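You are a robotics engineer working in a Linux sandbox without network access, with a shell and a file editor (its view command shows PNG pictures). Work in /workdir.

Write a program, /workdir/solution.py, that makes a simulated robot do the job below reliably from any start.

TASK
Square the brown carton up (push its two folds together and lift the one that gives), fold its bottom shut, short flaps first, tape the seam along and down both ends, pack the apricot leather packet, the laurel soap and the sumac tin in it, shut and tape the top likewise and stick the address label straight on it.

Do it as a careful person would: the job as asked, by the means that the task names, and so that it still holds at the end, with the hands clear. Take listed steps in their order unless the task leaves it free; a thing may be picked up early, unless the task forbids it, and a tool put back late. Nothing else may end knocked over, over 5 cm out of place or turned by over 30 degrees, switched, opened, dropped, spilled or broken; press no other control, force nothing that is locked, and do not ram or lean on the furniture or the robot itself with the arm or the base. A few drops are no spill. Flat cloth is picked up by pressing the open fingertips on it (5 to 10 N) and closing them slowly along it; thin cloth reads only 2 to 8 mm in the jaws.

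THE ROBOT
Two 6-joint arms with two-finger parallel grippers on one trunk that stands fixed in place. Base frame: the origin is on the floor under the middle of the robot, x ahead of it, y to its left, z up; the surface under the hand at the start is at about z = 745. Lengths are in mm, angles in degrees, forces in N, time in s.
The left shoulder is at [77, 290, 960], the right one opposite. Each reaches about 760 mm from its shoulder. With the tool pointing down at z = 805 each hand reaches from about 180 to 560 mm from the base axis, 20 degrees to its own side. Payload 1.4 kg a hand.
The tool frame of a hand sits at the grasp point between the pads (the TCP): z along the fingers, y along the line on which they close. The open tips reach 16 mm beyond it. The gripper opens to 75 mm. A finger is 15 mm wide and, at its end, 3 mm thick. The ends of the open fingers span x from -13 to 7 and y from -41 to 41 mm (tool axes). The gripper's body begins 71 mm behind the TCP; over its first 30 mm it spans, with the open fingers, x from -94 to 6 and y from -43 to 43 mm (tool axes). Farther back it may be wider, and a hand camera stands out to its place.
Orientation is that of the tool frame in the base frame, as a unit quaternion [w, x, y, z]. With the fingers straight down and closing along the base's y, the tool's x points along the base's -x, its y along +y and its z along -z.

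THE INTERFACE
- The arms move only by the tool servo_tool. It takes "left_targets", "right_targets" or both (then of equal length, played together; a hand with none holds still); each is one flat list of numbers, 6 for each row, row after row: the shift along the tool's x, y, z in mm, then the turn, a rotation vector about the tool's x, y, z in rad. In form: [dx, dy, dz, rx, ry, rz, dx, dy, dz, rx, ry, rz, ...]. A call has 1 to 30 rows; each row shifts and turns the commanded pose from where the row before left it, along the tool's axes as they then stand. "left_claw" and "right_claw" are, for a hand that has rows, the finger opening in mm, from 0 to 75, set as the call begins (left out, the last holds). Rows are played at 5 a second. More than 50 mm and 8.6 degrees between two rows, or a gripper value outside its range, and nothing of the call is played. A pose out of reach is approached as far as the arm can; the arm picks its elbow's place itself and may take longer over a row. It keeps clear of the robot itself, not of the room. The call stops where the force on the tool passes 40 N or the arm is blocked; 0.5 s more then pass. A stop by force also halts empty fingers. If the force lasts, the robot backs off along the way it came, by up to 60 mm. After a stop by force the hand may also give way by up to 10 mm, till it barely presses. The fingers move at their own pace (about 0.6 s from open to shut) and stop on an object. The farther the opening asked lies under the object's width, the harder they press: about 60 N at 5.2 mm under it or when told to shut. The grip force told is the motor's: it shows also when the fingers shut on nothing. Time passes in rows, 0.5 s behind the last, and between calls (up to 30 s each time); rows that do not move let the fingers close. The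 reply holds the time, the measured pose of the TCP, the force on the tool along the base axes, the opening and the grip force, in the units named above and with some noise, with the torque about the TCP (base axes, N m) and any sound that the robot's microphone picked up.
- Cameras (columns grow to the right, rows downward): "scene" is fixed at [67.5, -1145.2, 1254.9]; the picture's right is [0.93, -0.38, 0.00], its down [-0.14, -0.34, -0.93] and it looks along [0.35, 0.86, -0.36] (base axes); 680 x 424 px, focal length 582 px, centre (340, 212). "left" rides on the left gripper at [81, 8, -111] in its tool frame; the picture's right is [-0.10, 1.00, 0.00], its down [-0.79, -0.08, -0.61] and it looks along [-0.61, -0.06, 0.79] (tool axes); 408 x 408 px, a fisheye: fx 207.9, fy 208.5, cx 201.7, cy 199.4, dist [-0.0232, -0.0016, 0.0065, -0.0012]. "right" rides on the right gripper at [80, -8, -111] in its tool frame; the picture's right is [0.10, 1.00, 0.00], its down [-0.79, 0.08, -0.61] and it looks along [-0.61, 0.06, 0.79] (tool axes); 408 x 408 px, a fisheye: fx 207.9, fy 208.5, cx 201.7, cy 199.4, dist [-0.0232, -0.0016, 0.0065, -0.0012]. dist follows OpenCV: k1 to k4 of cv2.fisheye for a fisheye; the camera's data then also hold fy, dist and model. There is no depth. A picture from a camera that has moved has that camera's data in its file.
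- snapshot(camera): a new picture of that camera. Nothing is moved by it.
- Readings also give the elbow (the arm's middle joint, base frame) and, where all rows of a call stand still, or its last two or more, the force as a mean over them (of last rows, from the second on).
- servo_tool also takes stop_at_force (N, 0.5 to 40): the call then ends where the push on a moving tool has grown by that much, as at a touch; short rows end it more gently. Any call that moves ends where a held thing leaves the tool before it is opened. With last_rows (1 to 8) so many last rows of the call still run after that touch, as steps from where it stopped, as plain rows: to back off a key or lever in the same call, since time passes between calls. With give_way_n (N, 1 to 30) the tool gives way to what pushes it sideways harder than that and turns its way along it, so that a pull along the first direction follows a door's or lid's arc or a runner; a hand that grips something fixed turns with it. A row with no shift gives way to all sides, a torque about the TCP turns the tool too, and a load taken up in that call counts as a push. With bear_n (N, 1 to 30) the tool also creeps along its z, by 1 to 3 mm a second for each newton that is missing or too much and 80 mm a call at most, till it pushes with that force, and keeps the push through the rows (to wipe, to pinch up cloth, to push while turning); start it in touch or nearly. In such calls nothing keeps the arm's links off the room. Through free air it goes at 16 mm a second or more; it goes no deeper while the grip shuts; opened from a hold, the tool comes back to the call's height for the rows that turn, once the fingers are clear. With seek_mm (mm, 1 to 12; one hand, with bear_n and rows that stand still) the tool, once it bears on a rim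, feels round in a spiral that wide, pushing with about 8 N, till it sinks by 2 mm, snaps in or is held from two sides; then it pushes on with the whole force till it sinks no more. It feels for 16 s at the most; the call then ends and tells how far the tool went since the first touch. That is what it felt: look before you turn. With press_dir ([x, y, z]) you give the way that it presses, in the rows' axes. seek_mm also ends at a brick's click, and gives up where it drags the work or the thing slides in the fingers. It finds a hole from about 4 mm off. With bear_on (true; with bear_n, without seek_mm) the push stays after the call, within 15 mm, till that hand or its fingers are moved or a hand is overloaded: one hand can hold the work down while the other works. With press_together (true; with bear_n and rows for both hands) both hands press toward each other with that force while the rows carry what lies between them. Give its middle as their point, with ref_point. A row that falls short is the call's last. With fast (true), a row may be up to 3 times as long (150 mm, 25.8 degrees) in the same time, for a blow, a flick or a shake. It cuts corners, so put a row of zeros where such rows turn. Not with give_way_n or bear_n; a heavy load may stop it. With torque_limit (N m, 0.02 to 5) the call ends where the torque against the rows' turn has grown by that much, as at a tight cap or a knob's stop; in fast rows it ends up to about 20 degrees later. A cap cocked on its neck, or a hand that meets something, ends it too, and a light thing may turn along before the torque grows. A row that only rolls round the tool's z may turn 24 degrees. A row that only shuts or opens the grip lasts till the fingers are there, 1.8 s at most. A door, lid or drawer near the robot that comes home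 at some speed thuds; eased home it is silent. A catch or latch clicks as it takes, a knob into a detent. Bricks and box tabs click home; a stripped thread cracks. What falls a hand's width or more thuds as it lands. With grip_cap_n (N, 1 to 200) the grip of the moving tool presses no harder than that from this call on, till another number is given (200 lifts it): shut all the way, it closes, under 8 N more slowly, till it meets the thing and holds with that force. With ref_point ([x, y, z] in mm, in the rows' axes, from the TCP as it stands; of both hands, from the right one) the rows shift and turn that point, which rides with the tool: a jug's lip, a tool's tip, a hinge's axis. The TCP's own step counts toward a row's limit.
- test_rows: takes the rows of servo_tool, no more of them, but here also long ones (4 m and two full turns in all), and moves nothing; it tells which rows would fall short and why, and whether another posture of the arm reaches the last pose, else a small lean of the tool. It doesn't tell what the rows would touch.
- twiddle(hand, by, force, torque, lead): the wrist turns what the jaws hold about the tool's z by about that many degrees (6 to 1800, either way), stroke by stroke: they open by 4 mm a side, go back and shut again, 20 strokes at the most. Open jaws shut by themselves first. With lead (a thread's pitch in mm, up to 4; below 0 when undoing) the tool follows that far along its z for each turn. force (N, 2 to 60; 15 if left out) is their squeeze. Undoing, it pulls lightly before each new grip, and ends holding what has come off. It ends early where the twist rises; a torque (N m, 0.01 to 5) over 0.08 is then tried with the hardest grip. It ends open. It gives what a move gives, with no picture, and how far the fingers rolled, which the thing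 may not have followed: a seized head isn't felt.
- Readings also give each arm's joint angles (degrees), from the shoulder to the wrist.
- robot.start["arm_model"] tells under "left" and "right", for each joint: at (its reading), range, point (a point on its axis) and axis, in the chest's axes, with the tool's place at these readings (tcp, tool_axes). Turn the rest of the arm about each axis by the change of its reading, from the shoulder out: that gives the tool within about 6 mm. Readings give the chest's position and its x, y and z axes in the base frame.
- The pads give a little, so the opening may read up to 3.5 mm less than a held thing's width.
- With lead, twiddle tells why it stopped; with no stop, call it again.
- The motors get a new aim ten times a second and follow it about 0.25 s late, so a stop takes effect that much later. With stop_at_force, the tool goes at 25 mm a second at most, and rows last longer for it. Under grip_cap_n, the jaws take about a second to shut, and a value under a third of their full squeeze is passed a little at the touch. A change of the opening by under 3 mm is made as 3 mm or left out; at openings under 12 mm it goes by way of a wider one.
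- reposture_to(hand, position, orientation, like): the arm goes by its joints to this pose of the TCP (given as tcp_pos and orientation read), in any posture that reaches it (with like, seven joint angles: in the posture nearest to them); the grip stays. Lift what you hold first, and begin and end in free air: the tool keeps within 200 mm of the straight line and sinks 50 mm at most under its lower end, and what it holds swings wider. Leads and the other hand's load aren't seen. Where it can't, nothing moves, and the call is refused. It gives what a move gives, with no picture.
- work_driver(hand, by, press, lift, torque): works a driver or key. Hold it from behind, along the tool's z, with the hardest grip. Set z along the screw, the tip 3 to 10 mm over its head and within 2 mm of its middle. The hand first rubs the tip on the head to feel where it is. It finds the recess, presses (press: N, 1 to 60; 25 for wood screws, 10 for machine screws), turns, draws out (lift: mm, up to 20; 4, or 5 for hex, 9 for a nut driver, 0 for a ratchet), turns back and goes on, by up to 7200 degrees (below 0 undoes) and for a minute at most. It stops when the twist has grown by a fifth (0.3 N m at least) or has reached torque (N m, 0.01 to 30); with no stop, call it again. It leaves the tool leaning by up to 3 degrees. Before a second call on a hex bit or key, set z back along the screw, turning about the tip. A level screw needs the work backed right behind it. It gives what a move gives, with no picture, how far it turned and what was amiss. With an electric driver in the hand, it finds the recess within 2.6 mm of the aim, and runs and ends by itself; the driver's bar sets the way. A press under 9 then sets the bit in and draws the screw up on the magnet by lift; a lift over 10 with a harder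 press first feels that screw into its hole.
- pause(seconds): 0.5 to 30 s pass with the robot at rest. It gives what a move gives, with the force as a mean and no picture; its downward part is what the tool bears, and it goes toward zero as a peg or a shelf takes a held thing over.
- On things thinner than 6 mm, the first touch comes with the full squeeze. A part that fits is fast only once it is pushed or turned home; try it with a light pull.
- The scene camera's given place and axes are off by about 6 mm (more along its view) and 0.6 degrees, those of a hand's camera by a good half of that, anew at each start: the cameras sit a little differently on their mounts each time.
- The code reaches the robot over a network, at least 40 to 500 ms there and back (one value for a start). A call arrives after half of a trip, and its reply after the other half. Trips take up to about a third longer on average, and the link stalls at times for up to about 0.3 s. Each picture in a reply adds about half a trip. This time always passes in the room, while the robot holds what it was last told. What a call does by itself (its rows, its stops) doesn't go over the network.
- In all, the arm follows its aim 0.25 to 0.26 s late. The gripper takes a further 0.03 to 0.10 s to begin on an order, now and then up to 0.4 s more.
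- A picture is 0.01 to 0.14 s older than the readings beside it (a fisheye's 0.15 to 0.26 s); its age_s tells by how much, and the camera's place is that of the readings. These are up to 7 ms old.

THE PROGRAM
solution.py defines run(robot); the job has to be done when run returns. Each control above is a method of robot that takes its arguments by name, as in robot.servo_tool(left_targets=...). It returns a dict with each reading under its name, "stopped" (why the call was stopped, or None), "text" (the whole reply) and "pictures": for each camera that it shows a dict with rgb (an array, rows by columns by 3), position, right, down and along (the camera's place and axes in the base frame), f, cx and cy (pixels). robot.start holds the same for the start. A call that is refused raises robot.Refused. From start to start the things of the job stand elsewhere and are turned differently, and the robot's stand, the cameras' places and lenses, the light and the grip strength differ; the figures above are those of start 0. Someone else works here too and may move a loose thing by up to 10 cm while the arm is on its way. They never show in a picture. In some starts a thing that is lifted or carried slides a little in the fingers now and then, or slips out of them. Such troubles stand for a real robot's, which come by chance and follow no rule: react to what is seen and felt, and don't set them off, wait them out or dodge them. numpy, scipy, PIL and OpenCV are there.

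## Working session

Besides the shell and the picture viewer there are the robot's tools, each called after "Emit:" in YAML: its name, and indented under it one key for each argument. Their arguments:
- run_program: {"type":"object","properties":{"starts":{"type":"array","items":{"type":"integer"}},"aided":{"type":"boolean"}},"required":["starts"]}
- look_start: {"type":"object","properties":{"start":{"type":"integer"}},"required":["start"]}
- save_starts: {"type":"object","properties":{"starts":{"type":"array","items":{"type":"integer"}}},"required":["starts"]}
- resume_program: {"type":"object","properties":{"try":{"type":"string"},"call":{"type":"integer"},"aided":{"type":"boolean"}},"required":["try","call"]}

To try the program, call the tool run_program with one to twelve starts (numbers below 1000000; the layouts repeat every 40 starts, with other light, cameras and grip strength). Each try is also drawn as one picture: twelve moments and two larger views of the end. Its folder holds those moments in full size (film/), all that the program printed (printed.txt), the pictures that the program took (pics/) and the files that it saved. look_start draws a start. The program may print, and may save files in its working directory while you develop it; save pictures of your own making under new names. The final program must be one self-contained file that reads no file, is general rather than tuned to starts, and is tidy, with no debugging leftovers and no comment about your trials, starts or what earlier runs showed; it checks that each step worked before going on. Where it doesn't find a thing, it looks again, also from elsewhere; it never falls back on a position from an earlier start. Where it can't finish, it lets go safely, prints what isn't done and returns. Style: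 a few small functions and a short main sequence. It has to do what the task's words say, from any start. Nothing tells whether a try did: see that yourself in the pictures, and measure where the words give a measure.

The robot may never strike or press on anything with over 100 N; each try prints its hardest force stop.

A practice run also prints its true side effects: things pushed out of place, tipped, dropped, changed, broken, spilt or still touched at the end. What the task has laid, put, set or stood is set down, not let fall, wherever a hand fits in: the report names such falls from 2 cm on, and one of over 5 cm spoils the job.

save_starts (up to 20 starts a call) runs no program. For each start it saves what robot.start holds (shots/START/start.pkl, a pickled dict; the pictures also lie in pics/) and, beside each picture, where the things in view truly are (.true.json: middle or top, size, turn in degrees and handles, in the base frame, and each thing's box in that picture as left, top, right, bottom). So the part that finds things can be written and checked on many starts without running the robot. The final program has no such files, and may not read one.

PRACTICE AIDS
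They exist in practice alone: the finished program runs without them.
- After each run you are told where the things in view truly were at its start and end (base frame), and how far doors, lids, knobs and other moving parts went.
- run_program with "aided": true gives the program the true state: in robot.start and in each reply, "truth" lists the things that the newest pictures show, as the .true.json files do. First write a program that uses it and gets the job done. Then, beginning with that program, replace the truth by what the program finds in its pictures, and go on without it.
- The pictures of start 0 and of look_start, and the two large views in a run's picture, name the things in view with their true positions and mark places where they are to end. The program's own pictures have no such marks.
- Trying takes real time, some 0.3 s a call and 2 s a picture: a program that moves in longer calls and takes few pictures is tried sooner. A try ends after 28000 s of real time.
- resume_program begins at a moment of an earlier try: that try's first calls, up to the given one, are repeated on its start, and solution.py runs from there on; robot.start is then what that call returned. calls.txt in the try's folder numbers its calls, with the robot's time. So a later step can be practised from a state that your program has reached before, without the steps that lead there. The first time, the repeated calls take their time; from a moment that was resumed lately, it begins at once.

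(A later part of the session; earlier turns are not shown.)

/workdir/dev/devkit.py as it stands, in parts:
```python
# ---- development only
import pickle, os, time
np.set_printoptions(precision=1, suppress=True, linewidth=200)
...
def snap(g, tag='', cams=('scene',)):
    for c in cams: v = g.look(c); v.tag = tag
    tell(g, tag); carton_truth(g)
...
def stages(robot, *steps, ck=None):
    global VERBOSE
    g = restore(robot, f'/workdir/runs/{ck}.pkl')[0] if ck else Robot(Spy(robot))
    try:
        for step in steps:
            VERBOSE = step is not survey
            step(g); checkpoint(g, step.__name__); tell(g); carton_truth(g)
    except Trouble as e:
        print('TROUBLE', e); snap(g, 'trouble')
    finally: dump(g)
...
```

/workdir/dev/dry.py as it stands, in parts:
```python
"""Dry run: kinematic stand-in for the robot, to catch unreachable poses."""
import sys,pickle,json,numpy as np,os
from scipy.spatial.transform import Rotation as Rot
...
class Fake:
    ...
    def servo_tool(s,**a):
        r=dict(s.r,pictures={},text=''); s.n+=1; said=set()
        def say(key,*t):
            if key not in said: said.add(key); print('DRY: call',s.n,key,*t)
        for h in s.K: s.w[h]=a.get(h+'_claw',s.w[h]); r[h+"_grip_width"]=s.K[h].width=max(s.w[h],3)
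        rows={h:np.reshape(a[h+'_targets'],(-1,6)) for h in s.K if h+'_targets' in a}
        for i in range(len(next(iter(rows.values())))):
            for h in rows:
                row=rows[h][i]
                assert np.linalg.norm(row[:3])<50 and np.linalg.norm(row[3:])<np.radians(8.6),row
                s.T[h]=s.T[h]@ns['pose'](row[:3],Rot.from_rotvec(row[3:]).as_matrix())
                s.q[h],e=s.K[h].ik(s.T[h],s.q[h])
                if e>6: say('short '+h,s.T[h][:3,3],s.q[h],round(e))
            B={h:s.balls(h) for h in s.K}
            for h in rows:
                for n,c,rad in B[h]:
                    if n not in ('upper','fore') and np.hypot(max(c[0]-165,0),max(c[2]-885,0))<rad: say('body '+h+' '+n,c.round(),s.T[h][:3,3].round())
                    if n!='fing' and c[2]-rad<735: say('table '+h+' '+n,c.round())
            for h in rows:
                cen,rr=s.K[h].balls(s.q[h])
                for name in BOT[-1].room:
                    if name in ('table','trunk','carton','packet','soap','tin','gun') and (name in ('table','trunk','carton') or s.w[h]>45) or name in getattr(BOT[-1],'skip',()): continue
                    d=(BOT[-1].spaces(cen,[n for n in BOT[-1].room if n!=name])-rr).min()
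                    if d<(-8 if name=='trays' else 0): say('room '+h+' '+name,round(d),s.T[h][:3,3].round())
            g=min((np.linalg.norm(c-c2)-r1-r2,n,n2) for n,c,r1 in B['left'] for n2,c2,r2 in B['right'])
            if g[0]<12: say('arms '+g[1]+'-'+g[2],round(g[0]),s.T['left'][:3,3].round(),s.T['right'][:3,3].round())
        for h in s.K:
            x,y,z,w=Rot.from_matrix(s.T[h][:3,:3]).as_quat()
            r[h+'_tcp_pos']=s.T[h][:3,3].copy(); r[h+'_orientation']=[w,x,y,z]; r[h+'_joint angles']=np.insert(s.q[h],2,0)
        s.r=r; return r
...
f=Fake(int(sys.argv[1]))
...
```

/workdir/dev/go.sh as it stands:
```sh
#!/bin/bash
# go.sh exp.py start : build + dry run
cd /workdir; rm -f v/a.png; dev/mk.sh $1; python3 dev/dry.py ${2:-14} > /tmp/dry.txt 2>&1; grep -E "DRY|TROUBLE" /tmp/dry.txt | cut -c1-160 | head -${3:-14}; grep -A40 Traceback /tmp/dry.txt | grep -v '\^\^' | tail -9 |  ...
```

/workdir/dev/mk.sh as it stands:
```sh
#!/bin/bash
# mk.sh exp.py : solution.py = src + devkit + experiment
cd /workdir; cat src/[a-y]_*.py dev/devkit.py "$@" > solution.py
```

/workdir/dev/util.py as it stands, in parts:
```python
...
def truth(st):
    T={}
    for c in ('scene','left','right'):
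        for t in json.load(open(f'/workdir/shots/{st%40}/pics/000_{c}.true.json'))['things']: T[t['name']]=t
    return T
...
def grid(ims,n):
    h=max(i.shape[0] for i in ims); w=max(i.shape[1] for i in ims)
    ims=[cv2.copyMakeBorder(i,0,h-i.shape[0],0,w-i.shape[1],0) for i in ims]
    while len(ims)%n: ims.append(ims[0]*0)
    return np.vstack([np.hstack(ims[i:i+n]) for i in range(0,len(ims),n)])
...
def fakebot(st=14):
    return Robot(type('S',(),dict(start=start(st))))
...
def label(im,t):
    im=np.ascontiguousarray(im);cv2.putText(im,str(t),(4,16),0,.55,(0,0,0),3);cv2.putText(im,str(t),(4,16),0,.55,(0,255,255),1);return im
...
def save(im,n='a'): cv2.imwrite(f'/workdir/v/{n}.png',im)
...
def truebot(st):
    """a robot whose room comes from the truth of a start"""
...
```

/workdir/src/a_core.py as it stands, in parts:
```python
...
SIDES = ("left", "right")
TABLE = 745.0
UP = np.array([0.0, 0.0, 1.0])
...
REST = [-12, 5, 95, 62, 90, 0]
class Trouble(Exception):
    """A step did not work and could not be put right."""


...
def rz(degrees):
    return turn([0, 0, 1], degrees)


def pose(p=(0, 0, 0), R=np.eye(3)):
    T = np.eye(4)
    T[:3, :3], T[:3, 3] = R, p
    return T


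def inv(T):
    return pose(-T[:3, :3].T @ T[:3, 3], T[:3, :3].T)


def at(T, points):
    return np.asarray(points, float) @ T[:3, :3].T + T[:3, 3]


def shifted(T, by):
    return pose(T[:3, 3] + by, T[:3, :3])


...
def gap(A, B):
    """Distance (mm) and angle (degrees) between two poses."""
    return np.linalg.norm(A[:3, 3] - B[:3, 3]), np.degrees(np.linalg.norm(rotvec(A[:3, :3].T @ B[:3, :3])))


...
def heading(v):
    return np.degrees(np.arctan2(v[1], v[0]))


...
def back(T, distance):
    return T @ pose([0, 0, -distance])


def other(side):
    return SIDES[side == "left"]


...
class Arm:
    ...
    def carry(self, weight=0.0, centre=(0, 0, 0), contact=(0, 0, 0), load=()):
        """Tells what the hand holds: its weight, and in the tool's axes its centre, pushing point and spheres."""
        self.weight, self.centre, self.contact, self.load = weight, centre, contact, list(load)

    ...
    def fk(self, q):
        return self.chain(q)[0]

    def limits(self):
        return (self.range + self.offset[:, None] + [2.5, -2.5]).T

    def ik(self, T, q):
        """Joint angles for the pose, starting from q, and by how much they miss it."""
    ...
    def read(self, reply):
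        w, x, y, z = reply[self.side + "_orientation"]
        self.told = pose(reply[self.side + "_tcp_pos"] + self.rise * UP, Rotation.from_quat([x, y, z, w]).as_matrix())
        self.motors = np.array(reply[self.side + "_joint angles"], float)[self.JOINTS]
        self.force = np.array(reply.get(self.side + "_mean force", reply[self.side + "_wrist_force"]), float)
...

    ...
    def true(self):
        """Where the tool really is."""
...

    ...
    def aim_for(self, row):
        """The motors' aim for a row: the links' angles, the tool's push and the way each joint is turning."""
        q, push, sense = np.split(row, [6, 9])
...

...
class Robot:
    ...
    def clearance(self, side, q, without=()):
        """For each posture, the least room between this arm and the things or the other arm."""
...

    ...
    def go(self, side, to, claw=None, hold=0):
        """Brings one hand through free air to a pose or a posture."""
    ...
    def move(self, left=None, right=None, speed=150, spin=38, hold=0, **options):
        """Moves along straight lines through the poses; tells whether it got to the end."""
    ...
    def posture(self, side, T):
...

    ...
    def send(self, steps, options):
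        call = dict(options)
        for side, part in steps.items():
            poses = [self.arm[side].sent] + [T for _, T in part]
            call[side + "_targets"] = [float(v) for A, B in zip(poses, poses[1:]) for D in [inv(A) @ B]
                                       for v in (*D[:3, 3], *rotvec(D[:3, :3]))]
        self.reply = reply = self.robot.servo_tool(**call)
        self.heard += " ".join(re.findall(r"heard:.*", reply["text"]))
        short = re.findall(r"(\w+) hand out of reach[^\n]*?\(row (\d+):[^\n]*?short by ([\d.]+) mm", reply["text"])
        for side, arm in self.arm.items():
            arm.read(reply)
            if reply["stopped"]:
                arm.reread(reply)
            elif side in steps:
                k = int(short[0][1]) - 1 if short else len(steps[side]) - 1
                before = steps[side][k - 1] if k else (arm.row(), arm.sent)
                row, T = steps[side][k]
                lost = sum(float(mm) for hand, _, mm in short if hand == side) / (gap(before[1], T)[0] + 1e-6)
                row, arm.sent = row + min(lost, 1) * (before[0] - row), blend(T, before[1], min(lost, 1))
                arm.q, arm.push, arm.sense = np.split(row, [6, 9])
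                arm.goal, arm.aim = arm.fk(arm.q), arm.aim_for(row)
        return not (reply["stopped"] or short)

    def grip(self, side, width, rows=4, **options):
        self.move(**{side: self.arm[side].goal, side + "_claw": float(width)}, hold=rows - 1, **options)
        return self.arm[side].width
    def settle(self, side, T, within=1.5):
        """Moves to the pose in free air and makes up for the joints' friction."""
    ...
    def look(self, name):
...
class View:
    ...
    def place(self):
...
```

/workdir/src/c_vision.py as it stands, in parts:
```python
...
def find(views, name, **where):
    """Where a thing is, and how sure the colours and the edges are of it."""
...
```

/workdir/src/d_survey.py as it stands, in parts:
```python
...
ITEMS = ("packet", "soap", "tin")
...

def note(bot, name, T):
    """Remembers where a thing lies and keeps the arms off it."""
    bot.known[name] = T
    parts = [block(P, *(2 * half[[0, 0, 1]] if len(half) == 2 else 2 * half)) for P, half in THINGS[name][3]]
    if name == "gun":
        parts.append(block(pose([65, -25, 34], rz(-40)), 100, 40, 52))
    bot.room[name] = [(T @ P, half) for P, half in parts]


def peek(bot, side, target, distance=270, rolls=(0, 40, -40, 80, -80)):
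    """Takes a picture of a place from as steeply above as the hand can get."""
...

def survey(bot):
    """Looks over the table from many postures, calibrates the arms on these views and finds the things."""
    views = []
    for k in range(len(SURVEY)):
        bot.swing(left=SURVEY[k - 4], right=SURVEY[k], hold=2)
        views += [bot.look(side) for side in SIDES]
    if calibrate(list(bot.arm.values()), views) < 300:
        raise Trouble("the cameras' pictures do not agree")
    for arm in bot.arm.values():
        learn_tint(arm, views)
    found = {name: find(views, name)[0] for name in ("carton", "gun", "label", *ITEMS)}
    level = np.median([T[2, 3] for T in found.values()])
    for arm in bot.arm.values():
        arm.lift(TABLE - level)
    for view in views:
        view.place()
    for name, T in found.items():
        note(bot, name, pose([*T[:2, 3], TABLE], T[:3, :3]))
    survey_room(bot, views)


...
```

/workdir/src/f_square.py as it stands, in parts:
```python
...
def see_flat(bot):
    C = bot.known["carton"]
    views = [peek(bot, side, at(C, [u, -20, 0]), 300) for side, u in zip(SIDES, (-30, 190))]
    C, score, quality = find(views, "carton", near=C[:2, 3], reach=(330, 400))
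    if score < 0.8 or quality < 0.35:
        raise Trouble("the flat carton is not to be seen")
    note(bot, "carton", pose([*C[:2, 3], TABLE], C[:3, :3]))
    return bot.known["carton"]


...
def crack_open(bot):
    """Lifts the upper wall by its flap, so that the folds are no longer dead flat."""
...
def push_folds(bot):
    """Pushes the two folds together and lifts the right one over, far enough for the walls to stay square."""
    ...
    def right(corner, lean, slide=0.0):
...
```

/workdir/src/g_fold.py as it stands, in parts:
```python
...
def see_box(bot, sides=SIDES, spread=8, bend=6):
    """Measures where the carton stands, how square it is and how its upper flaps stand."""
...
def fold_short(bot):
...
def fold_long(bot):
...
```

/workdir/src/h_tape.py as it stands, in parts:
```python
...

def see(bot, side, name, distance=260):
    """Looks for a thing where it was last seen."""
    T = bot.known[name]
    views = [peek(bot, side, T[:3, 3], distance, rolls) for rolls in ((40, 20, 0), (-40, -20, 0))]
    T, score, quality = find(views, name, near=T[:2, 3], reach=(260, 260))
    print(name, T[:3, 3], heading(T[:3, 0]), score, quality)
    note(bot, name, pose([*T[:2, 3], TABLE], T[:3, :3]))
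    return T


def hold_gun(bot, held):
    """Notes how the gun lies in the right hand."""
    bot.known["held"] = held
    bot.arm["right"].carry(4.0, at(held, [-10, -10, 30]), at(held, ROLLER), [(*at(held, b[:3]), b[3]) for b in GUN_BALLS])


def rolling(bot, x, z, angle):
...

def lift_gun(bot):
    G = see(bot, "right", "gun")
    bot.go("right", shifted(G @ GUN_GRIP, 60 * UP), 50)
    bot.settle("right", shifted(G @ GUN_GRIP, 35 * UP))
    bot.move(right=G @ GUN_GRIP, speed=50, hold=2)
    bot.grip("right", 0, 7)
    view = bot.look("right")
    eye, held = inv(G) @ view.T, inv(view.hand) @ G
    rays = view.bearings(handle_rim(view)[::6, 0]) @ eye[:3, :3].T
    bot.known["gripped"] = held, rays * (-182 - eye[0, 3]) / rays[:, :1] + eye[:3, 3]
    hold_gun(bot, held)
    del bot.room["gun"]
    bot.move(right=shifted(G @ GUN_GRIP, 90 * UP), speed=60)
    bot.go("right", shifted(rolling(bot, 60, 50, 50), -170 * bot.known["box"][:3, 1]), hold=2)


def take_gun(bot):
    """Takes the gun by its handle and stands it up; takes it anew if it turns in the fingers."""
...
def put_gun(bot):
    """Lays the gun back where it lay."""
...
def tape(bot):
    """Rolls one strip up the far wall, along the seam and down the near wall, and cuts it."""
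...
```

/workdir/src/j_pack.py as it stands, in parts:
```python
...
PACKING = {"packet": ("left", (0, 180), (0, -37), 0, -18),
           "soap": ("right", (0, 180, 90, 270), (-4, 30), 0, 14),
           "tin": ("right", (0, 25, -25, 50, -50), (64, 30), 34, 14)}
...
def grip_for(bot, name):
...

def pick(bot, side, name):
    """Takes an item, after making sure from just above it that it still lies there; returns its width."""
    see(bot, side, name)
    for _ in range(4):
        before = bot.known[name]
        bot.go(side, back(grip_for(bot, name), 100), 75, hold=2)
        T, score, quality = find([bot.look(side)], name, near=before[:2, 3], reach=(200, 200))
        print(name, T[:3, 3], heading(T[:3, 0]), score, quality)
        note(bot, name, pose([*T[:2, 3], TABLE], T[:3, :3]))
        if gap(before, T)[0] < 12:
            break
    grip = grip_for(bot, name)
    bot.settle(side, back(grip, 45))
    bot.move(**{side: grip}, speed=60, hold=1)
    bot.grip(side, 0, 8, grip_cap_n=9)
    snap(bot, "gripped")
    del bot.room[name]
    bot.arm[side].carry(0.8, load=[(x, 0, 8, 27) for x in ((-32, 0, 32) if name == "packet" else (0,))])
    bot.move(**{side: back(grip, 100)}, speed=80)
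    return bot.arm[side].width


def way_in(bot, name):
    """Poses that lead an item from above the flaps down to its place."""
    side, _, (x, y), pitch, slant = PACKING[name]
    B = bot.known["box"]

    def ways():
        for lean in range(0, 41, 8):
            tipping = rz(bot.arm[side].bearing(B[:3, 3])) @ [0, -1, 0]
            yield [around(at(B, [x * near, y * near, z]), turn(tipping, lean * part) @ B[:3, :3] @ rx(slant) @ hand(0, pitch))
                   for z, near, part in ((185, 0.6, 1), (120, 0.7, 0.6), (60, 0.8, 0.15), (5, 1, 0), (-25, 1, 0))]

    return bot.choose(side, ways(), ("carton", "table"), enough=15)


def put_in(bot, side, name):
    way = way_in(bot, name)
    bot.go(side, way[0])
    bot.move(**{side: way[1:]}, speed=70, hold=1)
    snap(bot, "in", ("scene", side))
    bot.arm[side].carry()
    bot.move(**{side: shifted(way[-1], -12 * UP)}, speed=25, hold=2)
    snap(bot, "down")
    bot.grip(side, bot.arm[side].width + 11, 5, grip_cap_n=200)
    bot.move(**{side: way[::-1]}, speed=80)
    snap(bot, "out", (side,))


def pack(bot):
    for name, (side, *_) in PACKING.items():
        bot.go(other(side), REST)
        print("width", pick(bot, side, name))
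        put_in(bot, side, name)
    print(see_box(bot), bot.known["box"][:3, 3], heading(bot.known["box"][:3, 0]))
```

```bash
cd /workdir; python3 - <<'E'
import re
p='src/h_tape.py'; s=open(p).read()
i=s.index('def see(bot'); j=s.index('def hold_gun')
s=s[:i]+s[j:]
open(p,'w').write(s)
p='src/d_survey.py'; s=open(p).read()
new='''def see(bot, side, name, distance=260):
    """Finds a thing where it was last seen, or else from farther off and round about that place."""
    last = bot.known[name][:3, 3]
    for far, by in ((1, (0, 0, 0)), (1.3, (-70, 0, 0)), (1.3, (0, 150, 0)), (1.3, (0, -150, 0))):
        try:
            views = [peek(bot, side, last + by, far * distance, rolls) for rolls in ((40, 20, 0), (-40, -20, 0))]
        except Trouble:
            continue
        T, score, quality = find(views, name, near=last[:2], reach=(260 * far, 260 * far))
        print(name, T[:3, 3], heading(T[:3, 0]).round(), round(score, 2), round(quality, 2))
        if score > 0.75 and quality > 0.45:
            return note(bot, name, T)
    raise Trouble(f"the {name} is not to be seen")


def survey(bot):'''
s=s.replace('def survey(bot):',new,1)
s=s.replace('''    """Remembers where a thing lies and keeps the arms off it."""
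    bot.known[name] = T
''','''    """Remembers where a thing lies on the table and keeps the arms off it."""
    bot.known[name] = T = pose([*T[:2, 3], TABLE], T[:3, :3])
''')
s=s.replace('''    bot.room[name] = [(T @ P, half) for P, half in parts]
''','''    bot.room[name] = [(T @ P, half) for P, half in parts]
    return T
''')
s=s.replace('note(bot, name, pose([*T[:2, 3], TABLE], T[:3, :3]))','note(bot, name, T)')
open(p,'w').write(s)
p='src/f_square.py'; s=open(p).read()
s=s.replace('''    note(bot, "carton", pose([*C[:2, 3], TABLE], C[:3, :3]))
    return bot.known["carton"]''','''    return note(bot, "carton", C)''')
open(p,'w').write(s)
E
grep -n "see(bot" src/*.py; grep -n "G = see" -A3 src/h_tape.py; grep -hE "^gun \[" runs/07*/printed.txt
```

```text
src/d_survey.py:42:def see(bot, side, name, distance=260):
src/h_tape.py:51:    G = see(bot, "right", "gun")
src/j_pack.py:30:    see(bot, side, name)
src/k_label.py:25:    see(bot, "left", "label")
51:    G = see(bot, "right", "gun")
52-    bot.go("right", shifted(G @ GUN_GRIP, 60 * UP), 50)
53-    bot.settle("right", shifted(G @ GUN_GRIP, 35 * UP))
54-    bot.move(right=G @ GUN_GRIP, speed=50, hold=2)
gun [ 442.4 -498.8  748. ] -5.257033743892725 1.3403757 0.6016419954650382
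```

```bash
cd /workdir; grep -h "STOP" runs/*/printed.txt | sed 's/call [0-9]* //; s/[0-9.]\+/N/g' | cut -c1-150 | sort | uniq -c | sort -rn | head; grep -n "STOP" -B6 -A6 runs/076_start14/printed.txt | cut -c1-200 | head -40
```

```text
     11   STOP ["left hand out of reach, approached as far as the arm can: row N (row N: the arm would meet the robot's body; short by N mm and N degrees)"]
      4   STOP ['left hand out of reach, approached as far as the arm can: row N (row N: the arm would meet the other arm; short by N mm and N degrees)']
      3   STOP ['right hand out of reach, approached as far as the arm can: row N (row N: the arm would meet the other arm; short by N mm and N degrees)']
      3   STOP ["left hand out of reach, approached as far as the arm can: row N (row N: the arm can't take that pose from this posture; short by N mm and N d
      1   STOP stopped in row N (right hand): the held thing left the tool; the commanded pose is now the measured one
      1   STOP stopped in row N (right hand): the force on the tool passed its limit at N N (the readings are from after the stop); the commanded pose is now 
      1   STOP stopped in row N (right hand): the arm was blocked (hand on something outside); the commanded pose is now the measured one
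      1   STOP ['right hand out of reach, approached as far as the arm can: row N (row N: joint N at its end (N is at the shoulder); short by N mm and N degre
      1   STOP ["right hand out of reach, approached as far as the arm can: row N (row N: the arm can't take that pose from this posture; short by N mm and N 
14-      fit [387, 389] [ 0.4 -0.6 -0.5 -1.9] 0.68
15-soap [ 343.6 -369.6  743.1] 89.49511750515629 1.1756687 0.6788717145258557
16-      fit [391] [-1.3  2.2 -0.8 -4.2] 0.73
17-soap [ 342.3 -367.4  740.8] 89.19627773763145 1.2373031 0.734188802576784
18-396 gripped l [ 377.  369. 1004.] e[-3.  1.  1.] a0 P[ 0.3 -0.1 -0. ] w61 r [ 343. -370.  768.] e[ 1.  0. -2.] a1 P[ 0.2 -0.3 -1.2] w46
19-      soap[ 361 -362  766]y-90t0
20:  call 397 STOP stopped in row 7 (right hand): the held thing left the tool; the commanded pose is now the measured one
21-width 28.9
22-401 in l [ 377.  369. 1004.] e[0. 0. 0.] a0 P[0. 0. 0.] w61 r [414. -40. 791.] e[1. 2. 5.] a1 P[ 0.1 -0.  -0.2] w0
23-      soap[ 362 -359  766]y-92t0
24-403 down l [ 377.  369. 1004.] e[0. 0. 0.] a0 P[0. 0. 0.] w61 r [423. -35. 786.] e[ 9.  7. 12.] a3 P[-0.9 -0.4 -1.1] w0
25-     Lt-3
26-406 out l [ 377.  369. 1004.] e[-0.  0.  0.] a0 P[0. 0. 0.] w61 r [416. -53. 999.] e[-2.  0.  4.] a0 P[ 0.2  0.1 -0.3] w11
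```

```bash
cd /workdir; python3 - <<'E'
p='src/a_core.py'; s=open(p).read()
s=s.replace('''    """A step did not work and could not be put right."""
''','''    """A step did not work."""


class Dropped(Trouble):
    """What a hand held has slipped out of it."""
''')
s=s.replace('''                arm.goal, arm.aim = arm.fk(arm.q), arm.aim_for(row)
        return not''','''                arm.goal, arm.aim = arm.fk(arm.q), arm.aim_for(row)
        for side in re.findall(r"(left|right) hand\\): the held thing left", reply["stopped"] or ""):
            self.arm[side].carry()
            raise Dropped(f"what the {side} hand held has slipped out")
        return not''')
open(p,'w').write(s)
p='src/j_pack.py'; s=open(p).read()
i=s.index('def pick('); j=s.index('def way_in')
s=s[:i]+'''def pick(bot, side, name):
    """Takes an item, after making sure from just above it that it still lies there."""
    see(bot, side, name)
    for _ in range(4):
        before = bot.known[name]
        bot.go(side, back(grip_for(bot, name), 100), 75, hold=2)
        T, score, quality = find([bot.look(side)], name, near=before[:2, 3], reach=(200, 200))
        print(name, T[:3, 3], heading(T[:3, 0]).round(), round(score, 2), round(quality, 2))
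        if gap(before, note(bot, name, T) if score > 0.75 else see(bot, side, name))[0] < 12:
            break
    grip = grip_for(bot, name)
    bot.settle(side, back(grip, 45))
    bot.move(**{side: grip}, speed=60, hold=1)
    width = bot.grip(side, 0, 8, grip_cap_n=30)
    snap(bot, "gripped")
    del bot.room[name]
    bot.arm[side].carry(0.8, load=[(x, 0, 8, 27) for x in ((-32, 0, 32) if name == "packet" else (0,))])
    if width < 25:
        raise Dropped(f"the {name} is not between the fingers")
    bot.move(**{side: back(grip, 100)}, speed=80)


'''+s[j:]
i=s.index('def put_in(')
s=s[:i]+'''def put_in(bot, side, name):
    way = way_in(bot, name)
    bot.go(side, way[0])
    bot.move(**{side: way[1:]}, speed=70, hold=1)
    snap(bot, "in")
    bot.arm[side].carry()
    bot.move(**{side: shifted(way[-1], -12 * UP)}, speed=25, hold=2)
    if bot.arm[side].width < 25:
        raise Dropped(f"the {name} is no longer between the fingers")
    bot.grip(side, min(bot.arm[side].width + 11, 75), 5, grip_cap_n=200)
    bot.move(**{side: way[::-1]}, speed=80)
    snap(bot, "out", (side,))


def pack_item(bot, name):
    """Brings an item into the carton; if it slips out of the fingers, looks where it fell and takes it again."""
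    side = PACKING[name][0]
    for _ in range(4):
        bot.go(other(side), REST)
        try:
            pick(bot, side, name)
            return put_in(bot, side, name)
        except Dropped as trouble:
            print(trouble)
            bot.arm[side].carry()
            below = bot.arm[side].true()
            bot.move(**{side: back(below, 60), side + "_claw": 60}, grip_cap_n=200)
            if (np.abs(at(inv(bot.known["box"]), below[:3, 3])[:2]) < [100, 65]).all():
                return
            note(bot, name, pose(below[:3, 3]))
    raise Trouble(f"the {name} keeps slipping out of the fingers")


def pack(bot):
    for name in ITEMS:
        pack_item(bot, name)
    print(see_box(bot), bot.known["box"][:3, 3], heading(bot.known["box"][:3, 0]))
'''
open(p,'w').write(s)
E
cat > dev/all.py <<'E'
def fold_top(bot): fold_short(bot); fold_long(bot)
def fold_bottom(bot): fold_short(bot); fold_long(bot)
def tape_bottom(bot): take_gun(bot); tape(bot); put_gun(bot)
def tape_top(bot): take_gun(bot); tape(bot); put_gun(bot)
ALL = [survey, lay_out, crack_open, push_folds, stand_up, fold_bottom, tape_bottom, turn_over, pack, fold_top, tape_top, stick_label, inspect]
E
cat > dev/e39.py <<'E'
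def run(robot): stages(robot, *ALL)
E
sed -i 's#dev/devkit.py "\$@"#dev/devkit.py dev/all.py "$@"#' dev/mk.sh
for st in 0 2 6 12 16 19 23 24 27 28 31 34; do echo "== $st"; dev/go.sh dev/e39.py $st 40 | grep -vE "room (left|right) (packet|soap|tin|gun)|built" | cut -c1-110| head -8; done
```

```text
== 0
DRY: call 75 room left label -15 [439. 103. 776.]
DRY: call 76 room left label -20 [439. 103. 771.]
DRY: call 83 room left label -6 [443. 102. 785.]
DRY: call 91 room left label -5 [478. 115. 769.]
DRY: call 92 room left label -5 [479. 111. 764.]
TROUBLE the packet keeps slipping out of the fingers
== 2
DRY: call 234 body right cam [ 180. -562.  848.] [ 315. -541.  828.]
DRY: call 235 body right cam [ 180. -562.  823.] [ 315. -541.  803.]
DRY: call 236 body right cam [ 180. -567.  832.] [ 315. -549.  812.]
DRY: call 237 body right cam [ 179. -561.  820.] [ 314. -539.  800.]
DRY: call 238 body right cam [ 179. -561.  812.] [ 314. -540.  792.]
DRY: call 239 body right cam [ 179. -562.  789.] [ 313. -542.  768.]
DRY: call 241 body right cam [ 181. -566.  805.] [ 316. -546.  785.]
DRY: call 296 body right cam [ 177. -562.  856.] [ 311. -541.  835.]
== 6
DRY: call 44 body right cam [ 184. -263.  887.] [ 298. -244.  813.]
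DRY: call 45 body right cam [ 183. -263.  875.] [ 296. -245.  799.]
DRY: call 46 body right cam [ 182. -263.  846.] [ 296. -245.  770.]
TROUBLE the right hand cannot reach [ 485. -134.  867.]
== 12
DRY: call 91 room left label -6 [416. 109. 761.]
DRY: call 92 room left label -3 [418. 105. 763.]
DRY: call 93 room left label -1 [419.  99. 764.]
DRY: call 95 room left label -1 [419.  99. 764.]
TROUBLE the packet keeps slipping out of the fingers
== 16
TROUBLE the packet keeps slipping out of the fingers
== 19
TROUBLE the right hand cannot reach [ 488. -125.  854.]
== 23
TROUBLE the right hand cannot reach [ 485. -128.  849.]
== 24
TROUBLE the packet keeps slipping out of the fingers
== 27
TROUBLE the right hand cannot reach [384. -42. 892.]
== 28
TROUBLE the right hand cannot reach [384. -46. 902.]
== 31
TROUBLE the right hand cannot reach [ 496. -111.  837.]
== 34
TROUBLE the right hand cannot reach [ 485. -136.  870.]
```

```bash
cd /workdir; python3 - <<'E'
p='dev/dry.py'; s=open(p).read()
s=s.replace('''r[h+"_grip_width"]=s.K[h].width=max(s.w[h],3)''','''r[h+"_grip_width"]=s.K[h].width=max(s.w[h],3)
        if a.get('grip_cap_n')==30 and sys._getframe(1) and any(fr.name=='pick' for fr in traceback.extract_stack()):
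            for h in s.K:
                if h+'_claw' in a: s.w[h]=r[h+"_grip_width"]=s.K[h].width=48''')
s=s.replace("import sys,pickle","import traceback,sys,pickle")
s=s.replace("""if key not in said: said.add(key); print('DRY: call',s.n,key,*t)""","""fn=[fr.name for fr in traceback.extract_stack() if fr.filename=='solution' and fr.name not in ('send','play','move','go','meet','grip','settle','call','_spy_send','<genexpr>','swing')][-1]
            if key not in said: said.add(key); print('DRY:',fn,s.n,key,*t)""")
open(p,'w').write(s)
p='dev/devkit.py'; s=open(p).read()
s=s.replace("print('TROUBLE', e); snap(g, 'trouble')","print('TROUBLE', e, [f.name for f in traceback.extract_tb(e.__traceback__)][1:]); snap(g, 'trouble')").replace('import pickle, os, time','import pickle, os, time, traceback')
open(p,'w').write(s)
E
cat > dev/dryall.sh <<'E'
#!/bin/bash
# dryall.sh exp.py starts... : dry runs, worst line per (function, kind)
cd /workdir; dev/mk.sh $1; shift
echo "$@" | tr ' ' '\n' | OMP_NUM_THREADS=1 OPENBLAS_NUM_THREADS=1 xargs -P2 -I{} sh -c 'python3 dev/dry.py {} > /tmp/dry_{}.txt 2>&1'
python3 - "$@" <<'P'
import sys,re
for st in sys.argv[1:]:
    t=open(f'/tmp/dry_{st}.txt').read(); W={}
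    for m in re.finditer(r'DRY: (\w+) \d+ (room \w+ \w+|body \w+ \w+|table \w+ \w+|arms \S+|short \w+) (.*)',t):
        if re.match(r'room \w+ (packet|soap|tin|gun)',m[2]) and m[1] in ('pick','lift_gun','put_gun'): continue
        v=re.match(r'-?\d+',m[3]); k=m[1]+':'+m[2].replace('right','R').replace('left','L').replace('room ','').replace(' ','.')
        W[k]=min(W.get(k,99),int(v[0])) if v else ''
    tr=re.findall(r'TROUBLE.*',t)+(t.strip().split('\n')[-3:] if 'Traceback' in t else [])
    print(st,*[f'{k}{v}' for k,v in W.items()],*[x.replace("'","")[:170] for x in tr])
P
E
chmod +x dev/dryall.sh; time dev/dryall.sh dev/e39.py $(seq 0 39)
```

```text
0 crack_open:L.label-20 push_folds:L.label-5
1 TROUBLE the right hand cannot reach [335.  18. 812.] [crack_open, pinch_back_flap, meet, go, posture]
2 lift_gun:body.R.cam put_gun:body.R.cam lay_on_end:body.R.cam
3 push_folds:L.label-6
4 TROUBLE the right hand cannot reach [384. -46. 897.] [crack_open, move, solve]
5 TROUBLE the right hand cannot reach [384. -40. 892.] [crack_open, move, solve]
6 slide_flat:body.R.cam TROUBLE the right hand cannot reach [ 485. -134.  867.] [push_folds, move, solve]
7 crack_open:L.label-1 TROUBLE the right hand cannot reach [384. -41. 892.] [crack_open, move, solve]
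8 TROUBLE the right hand cannot reach [384. -42. 892.] [crack_open, move, solve]
9 TROUBLE the right hand cannot reach [335.  26. 812.] [crack_open, pinch_back_flap, meet, go, posture]
10 TROUBLE the right hand cannot reach [384. -44. 897.] [crack_open, move, solve]
11 TROUBLE the right hand cannot reach [335.  28. 812.] [crack_open, pinch_back_flap, meet, go, posture]
12 push_folds:L.label-6
13 TROUBLE the right hand cannot reach [ 485. -138.  870.] [push_folds, move, solve]
14
15 crack_open:L.label-3
16
17 TROUBLE the right hand cannot reach [384. -45. 902.] [crack_open, move, solve]
18 TROUBLE the right hand cannot reach [ 477. -102.  855.] [push_folds, move, solve]
19 TROUBLE the right hand cannot reach [ 488. -125.  854.] [push_folds, move, solve]
20 crack_open:L.label-2 push_folds:L.label-3
21 TROUBLE the right hand cannot reach [335.  98. 812.] [crack_open, pinch_back_flap, meet, go, posture]
22
23 TROUBLE the right hand cannot reach [ 485. -128.  849.] [push_folds, move, solve]
24
25 TROUBLE the right hand cannot reach [384. -43. 892.] [crack_open, move, solve]
26 push_folds:L.label-5
27 TROUBLE the right hand cannot reach [384. -42. 892.] [crack_open, move, solve]
28 TROUBLE the right hand cannot reach [384. -46. 902.] [crack_open, move, solve]
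29 TROUBLE the right hand cannot reach [384. -43. 888.] [crack_open, move, solve]
30 TROUBLE the right hand cannot reach [384. -42. 888.] [crack_open, move, solve]
31 TROUBLE the right hand cannot reach [ 496. -111.  837.] [push_folds, move, solve]
32 TROUBLE the right hand cannot reach [376. -88. 885.] [crack_open, move, solve]
33 TROUBLE the right hand cannot reach [370. -32. 813.] [crack_open, move, solve]
34 TROUBLE the right hand cannot reach [ 485. -136.  870.] [push_folds, move, solve]
35 TROUBLE the right hand cannot reach [335.  35. 812.] [crack_open, pinch_back_flap, meet, go, posture]
36 TROUBLE the right hand cannot reach [ 496. -152.  885.] [push_folds, move, solve]
37 TROUBLE the right hand cannot reach [335. 143. 812.] [crack_open, pinch_back_flap, meet, go, posture]
38 TROUBLE the right hand cannot reach [384. -40. 892.] [crack_open, move, solve]
39 TROUBLE the right hand cannot reach [384. -42. 892.] [crack_open, move, solve]
real	2m57.438s
user	5m37.892s
sys	0m11.830s
```

```bash
cd /workdir/dev; cat > s34.py <<'E'
from util import *
import util
class Rec:
    """records the poses of a step"""
    def __init__(s,g): s.g=g; s.known=g.known; s.room=g.room; s.arm=g.arm; s.P=[]; s.last={}
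    def add(s,side,T):
        import traceback
        fr=[f for f in traceback.extract_stack() if '/src/' in f.filename][-1]
        for X in (T if isinstance(T,list) else [T]):
            if np.ndim(X)==2: s.P.append((side,X,fr.lineno,s.arm[side].width)); s.arm[side].goal=X
    def move(s,left=None,right=None,**k):
        for side,T in zip(SIDES,(left,right)):
            if side+'_claw' in k: s.arm[side].width=k[side+'_claw']
            if T is not None: s.add(side,T)
        return True
    def meet(s,left,right,claws=(None,None)):
        for side,c in zip(SIDES,claws):
            if c is not None: s.arm[side].width=c
        s.move(left,right)
    def go(s,side,T,claw=None,hold=0):
        if claw is not None: s.arm[side].width=claw
        s.add(side,T)
    def grip(s,side,w,*a,**k): s.arm[side].width=w; return 3
def margins(g,P,D,without=('carton','table')):
    out={}; q={}
    for side,X,line,w in P:
        arm=g.arm[side]; arm.width=w; T=D@X
        qq,miss=arm.ik(T,q.get(side,np.array([20,10,90,50,90,0.])))
        if miss>3:
            try: qq=g.posture(side,T); miss=0
            except Trouble: pass
        q[side]=qq; lo,hi=arm.limits(); m=np.minimum(qq-lo,hi-qq); j=m.argmin()
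        v=(m[j]-miss,f'{line}j{j+1}')
        out[side]=min(out.get(side,(99,'')),v)
        c=g.clearance(side,qq,without+(other(side),))[0]
        out[side+'c']=min(out.get(side+'c',(999,'')),(c,str(line)))
    return out
util.snap=lambda *a,**k:None; util.see_tube=lambda *a,**k:None; util.see_box=lambda *a,**k:None; util.print=lambda *a,**k:None
def record(C0):
    g=fakebot(14); r=Rec(g); g.known['carton']=C0
    g.arm['right'].true=lambda: g.arm['right'].goal
    util.crack_open(r); g.known['corner']=7; util.push_folds(r); return g,r.P
if __name__=='__main__':
    import builtins
    C0=pose([472,-24,TABLE],rz(-90)); g,P=record(C0)
    for yaw in (-105,-97,-90,-83,-75):
        builtins.print('yaw',yaw)
        for x in (450,470,490,510,530):
            builtins.print(x,*[f"{o['left'][0]:3.0f}/{o['right'][0]:4.0f} {o['right'][1]:6s}|" for y in (-70,-45,-20,5,30,60,100) for o in [margins(g,P,pose([x,y,TABLE],rz(yaw))@inv(C0))]])
E
time python3 s34.py; grep -n "" ../src/f_square.py | sed -n '75,161p' | grep -E "bot\.(move|meet)" | cut -c1-130
```

```text
yaw -105
450  12/ -83 114j6 |  13/-103 114j6 |  13/-120 114j6 |  13/-134 114j6 |  12/-147 114j6 |  10/-313 158j2 |   7/-194 156j4 |
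470   1/ -66 114j6 |   5/ -85 114j6 |   6/-102 114j6 |   6/-138 156j4 |   6/-167 156j4 |   4/-143 114j6 |   1/-321 158j2 |
490 -18/ -51 114j6 |  -9/ -70 114j6 | -11/-126 156j4 | -42/-143 156j4 | -17/-181 158j4 | -22/-148 158j4 | -69/-165 158j4 |
510 -27/ -39 114j6 | -24/-281 158j2 | -24/-108 156j4 | -35/-306 158j2 | -44/-152 156j4 | -54/-153 156j4 | -65/-150 158j4 |
530 -42/ -73 156j4 | -26/ -58 156j4 | -23/-104 158j4 | -33/-102 156j4 | -34/-137 156j4 | -38/-123 152j4 | -43/-356 159j2 |
yaw -97
450  24/ -77 74j3  |  24/ -42 74j3  |  24/ -49 114j6 |  23/ -65 114j6 |  22/-281 158j2 |  20/-145 156j4 |  17/-161 156j4 |
470  16/ -40 74j3  |  20/ -21 110j6 |  20/ -35 110j6 |  19/ -52 156j4 |  18/-108 156j4 |  16/-153 158j4 |  13/-313 158j2 |
490 -16/  -3 74j3  |  15/ -13 110j6 |  15/ -29 156j4 |  14/ -52 158j4 |  14/-304 158j2 |  12/-108 156j4 |   9/-132 152j4 |
510  -5/   2 110j6 | -67/ -18 156j4 |   7/ -57 156j4 |   7/ -92 158j4 |   7/ -99 156j4 |   5/-112 156j4 |   2/-356 159j2 |
530 -40/ -24 156j4 | -22/ -59 156j4 | -19/ -68 156j4 | -28/ -93 158j4 |  -6/ -94 156j4 | -48/-103 152j4 | -13/-102 158j4 |
yaw -90
450  18/ -60 74j3  |  31/ -44 74j3  |  31/ -19 74j3  |  30/ -15 110j6 |  29/ -27 110j6 |  27/ -93 156j4 |  24/-127 156j4 |
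470 -12/ -19 74j3  |  28/  -5 74j3  |  28/   2 74j3  |  27/  -6 110j6 |  26/ -78 156j4 |  24/-305 158j2 |  21/-107 156j4 |
490   0/   2 74j3  |   2/   4 74j3  |  25/   4 110j6 |  24/ -11 156j4 |  23/ -81 158j4 |  21/ -40 156j4 |  18/ -88 158j4 |
510 -30/   7 74j3  |  -1/   7 156j4 |  10/  -8 156j4 |  20/ -25 156j4 |  19/ -66 156j4 |  18/ -74 158j4 |  15/ -60 158j4 |
530 -49/   8 156j4 | -32/ -45 156j4 | -15/ -36 156j4 |   0/ -33 156j4 |  14/ -42 156j4 |  12/ -55 156j4 |   9/ -74 156j4 |
yaw -83
450  -6/  -9 74j3  |  34/  -7 74j3  |  36/   0 74j3  |  36/   2 74j3  |  34/   4 110j6 |  33/ -18 156j4 |  30/ -85 156j4 |
470   5/   4 74j3  |   9/   4 74j3  |  34/   5 74j3  |  34/   7 74j3  |  32/ -34 156j4 |  31/ -28 156j4 |  28/ -69 158j4 |
490  -8/   8 74j3  | -11/   8 74j3  |  21/   9 74j3  |  31/   0 156j4 |  30/ -47 156j4 |  29/ -44 156j4 |  26/ -56 158j4 |
510 -42/  13 74j3  | -22/  13 74j3  | -54/   4 156j4 |  25/ -18 156j4 |  27/ -29 156j4 |  26/ -35 156j4 |  23/ -59 156j4 |
530 -58/  17 74j3  | -41/   3 156j4 | -25/   1 156j4 |   3/ -20 158j4 |  24/ -36 156j4 |  23/ -35 156j4 |  20/ -55 156j4 |
yaw -75
450   1/   8 75j3  |  21/   7 75j3  |  37/   7 74j3  |  41/   8 74j3  |  40/   9 74j3  |  38/   0 156j4 |  36/ -28 156j3 |
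470  -4/  13 75j3  |   5/  12 75j3  |  28/  12 74j3  |  39/  12 74j3  |  38/  10 156j4 |  37/ -18 156j4 |  34/ -25 156j4 |
490 -39/  17 75j3  |   0/  16 74j3  |  -1/  16 74j3  |  32/  15 156j4 |  37/ -12 156j4 |  35/ -10 156j4 |  33/ -55 156j4 |
510 -52/  22 75j3  | -34/  21 75j3  | -17/  18 156j4 |   9/  -0 156j4 |  33/  -9 156j4 |  33/ -46 156j4 |  31/ -45 156j4 |
530 -68/  15 159j4 | -51/   9 159j4 | -35/  -7 156j3 | -19/  -9 158j4 |  -0/ -24 156j4 |  31/ -42 156j4 |  29/ -65 156j4 |
75:    bot.move(left=press(22), right=hook(-143, 12))
76:    bot.move(left=press(9), right=hook(-143, -2), speed=30)
77:    bot.move(left=press(9), right=hook(-143, -2), left_push=-20 * UP, right_push=-2 * UP, hold=2)
79:    bot.move(right=hook(-142, z + 2), right_push=0 * UP, speed=20)
80:    bot.move(right=hook(-126, z + 2), speed=20)
81:    bot.move(right=hook(-123, z + 7), right_push=6 * C[:3, 1], speed=10)
82:    bot.move(right=hook(-123, z + 12, 4), right_claw=0, right_push=4 * C[:3, 1] + 2 * UP, speed=15, hold=3)
86:        bot.move(right=hook(-55.5 + 68 * along[1], z + 6 + 68 * along[2], 4, min(48, 90 - angle)),
102:    bot.move(right=grip(68), right_push=0 * UP, speed=20)
104:    bot.move(right=grip(40), speed=30)
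106:    bot.move(left=back(bot.arm["left"].goal, 30), left_push=0 * UP, left_claw=0)
107:    bot.move(left=[fold(40), fold(15)])
108:    bot.move(left=fold(5), left_push=-6 * UP, speed=30)
110:        bot.move(right=grip(40, corner), right_push=2 * C[:3, :3] @ ry(-corner) @ UP, speed=30)
112:    bot.move(right=grip(40, 18), right_push=0 * UP, speed=40)
114:    bot.move(right=back(bot.arm["right"].goal, 50), left=fold(60), left_push=0 * UP, speed=60)
142:    bot.meet(left(-126, 40, 5), shifted(right(start, 10, 14), 45 * UP), (0, 0))
143:    bot.move(left=left(-124, 0, 5), right=right(start, 10, 12), speed=40)
144:    bot.move(left=left(-114, 1, 5), right=right(start, 10), speed=20)
149:        bot.move(left=left(slide - 114, 1 if corner < 30 else 4, lean), right=right(corner, over, slide),
152:    bot.move(left=left(slide - 114, 4, 35), right=right(96, 40, slide), left_push=0 * UP,
154:    bot.move(left=[left(slide - 150, 50, 35), left(slide - 270, 190, 25)])
156:        bot.move(right=right(corner, 40, slide), right_push=-side * C[:3, 0] - down * UP, speed=40, hold=2)
158:    bot.move(right=[right(corner, 40, slide) for corner in (130, 110, 90)], right_push=0 * UP, speed=60)
159:    bot.move(right=shifted(right(90, 30, slide + 30), 30 * UP))
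real	0m23.557s
user	0m23.710s
sys	0m0.020s
```

```bash
cd /workdir/dev; python3 - <<'E'
from util import *
T=truth(9)
for n,t in T.items():
    if 'carton' not in n: print(n,{k:v for k,v in t.items() if k not in('name','box')})
E
cat > s35.py <<'E'
from util import *
def plan(st,f=.4):
    im=np.full((int(700*f),int(1400*f),3),255,np.uint8)
    def px(p): p=np.atleast_2d(p); return np.column_stack([(700-p[:,1])*f,(850-p[:,0])*f]).astype(np.int32)
    def rect(T,a,b,col): cv2.polylines(im,[px(at(T,[[a/2,b/2,0],[-a/2,b/2,0],[-a/2,-b/2,0],[a/2,-b/2,0]]))],True,col,1,cv2.LINE_AA)
    for y in range(-600,700,100): cv2.line(im,*map(tuple,px([[150,y],[850,y]]).tolist()),(225,225,225) if y else (170,170,170))
    for x in range(200,900,100): cv2.line(im,*map(tuple,px([[x,-700],[x,700]]).tolist()),(225,225,225))
    for n,t in truth(st).items():
        if 'tray' in n: rect(pose([*(np.array(t.get('centre',t.get('top'))[:2])-[12,0]),0],rz(t['yaw'])),*t['size'][:2],(200,120,0))
    g=truebot(st); g=g[0] if isinstance(g,tuple) else g
    for n,parts in g.room.items():
        if n in('table','trunk','wall'): continue
        for P,h in parts: rect(P,2*h[0],2*h[1],dict(carton=(40,90,150),trays=(230,200,200),gun=(0,0,220)).get(n,(0,0,0)))
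    rect(pose([437,-70,0],rz(14)),227,157,(0,170,0)); rect(pose([385,-78,0],rz(14)),227,157,(0,170,0))
    return label(im,st)
if __name__=='__main__': save(grid([plan(s) for s in map(int,sys.argv[1:])],3))
E
python3 s35.py 0 1 33 8 9 11 35 21 37 18 16 6
```

```text
apricot leather packet {'centre': [500.0, 423.0, 760.0], 'size': [110.0, 50.0, 20.0], 'yaw': -72.0, 'tilt': 0, 'foot_top_z': [750.0, 770.0]}
laurel soap {'centre': [572.0, -366.0, 766.0], 'size': [58.0, 46.0, 32.0], 'yaw': 92.0, 'tilt': 0, 'foot_top_z': [750.0, 782.0]}
sumac tin {'centre': [472.0, -364.0, 763.0], 'size': [54.0, 54.0, 26.0], 'yaw': 88.0, 'tilt': 0, 'foot_top_z': [750.0, 776.0]}
address label {'centre': [631.0, 465.0, 825.0], 'size': [62.0, 100.0, 0.0], 'yaw': -72.0, 'tilt': 0, 'foot_top_z': [824.0, 826.0]}
red tape gun {'centre': [513.0, -236.0, 779.0], 'size': [307.0, 125.0, 58.0], 'yaw': 178.0, 'tilt': 0, 'foot_top_z': [750.0, 808.0], 'handles': [[607.0, -222.0, 779.0]]}
tape gun tray {'centre': [510.0, -280.0, 751.0], 'size': [250.0, 340.0, 12.0], 'yaw': 88.0, 'tilt': 0, 'foot_top_z': [745.0, 757.0]}
```

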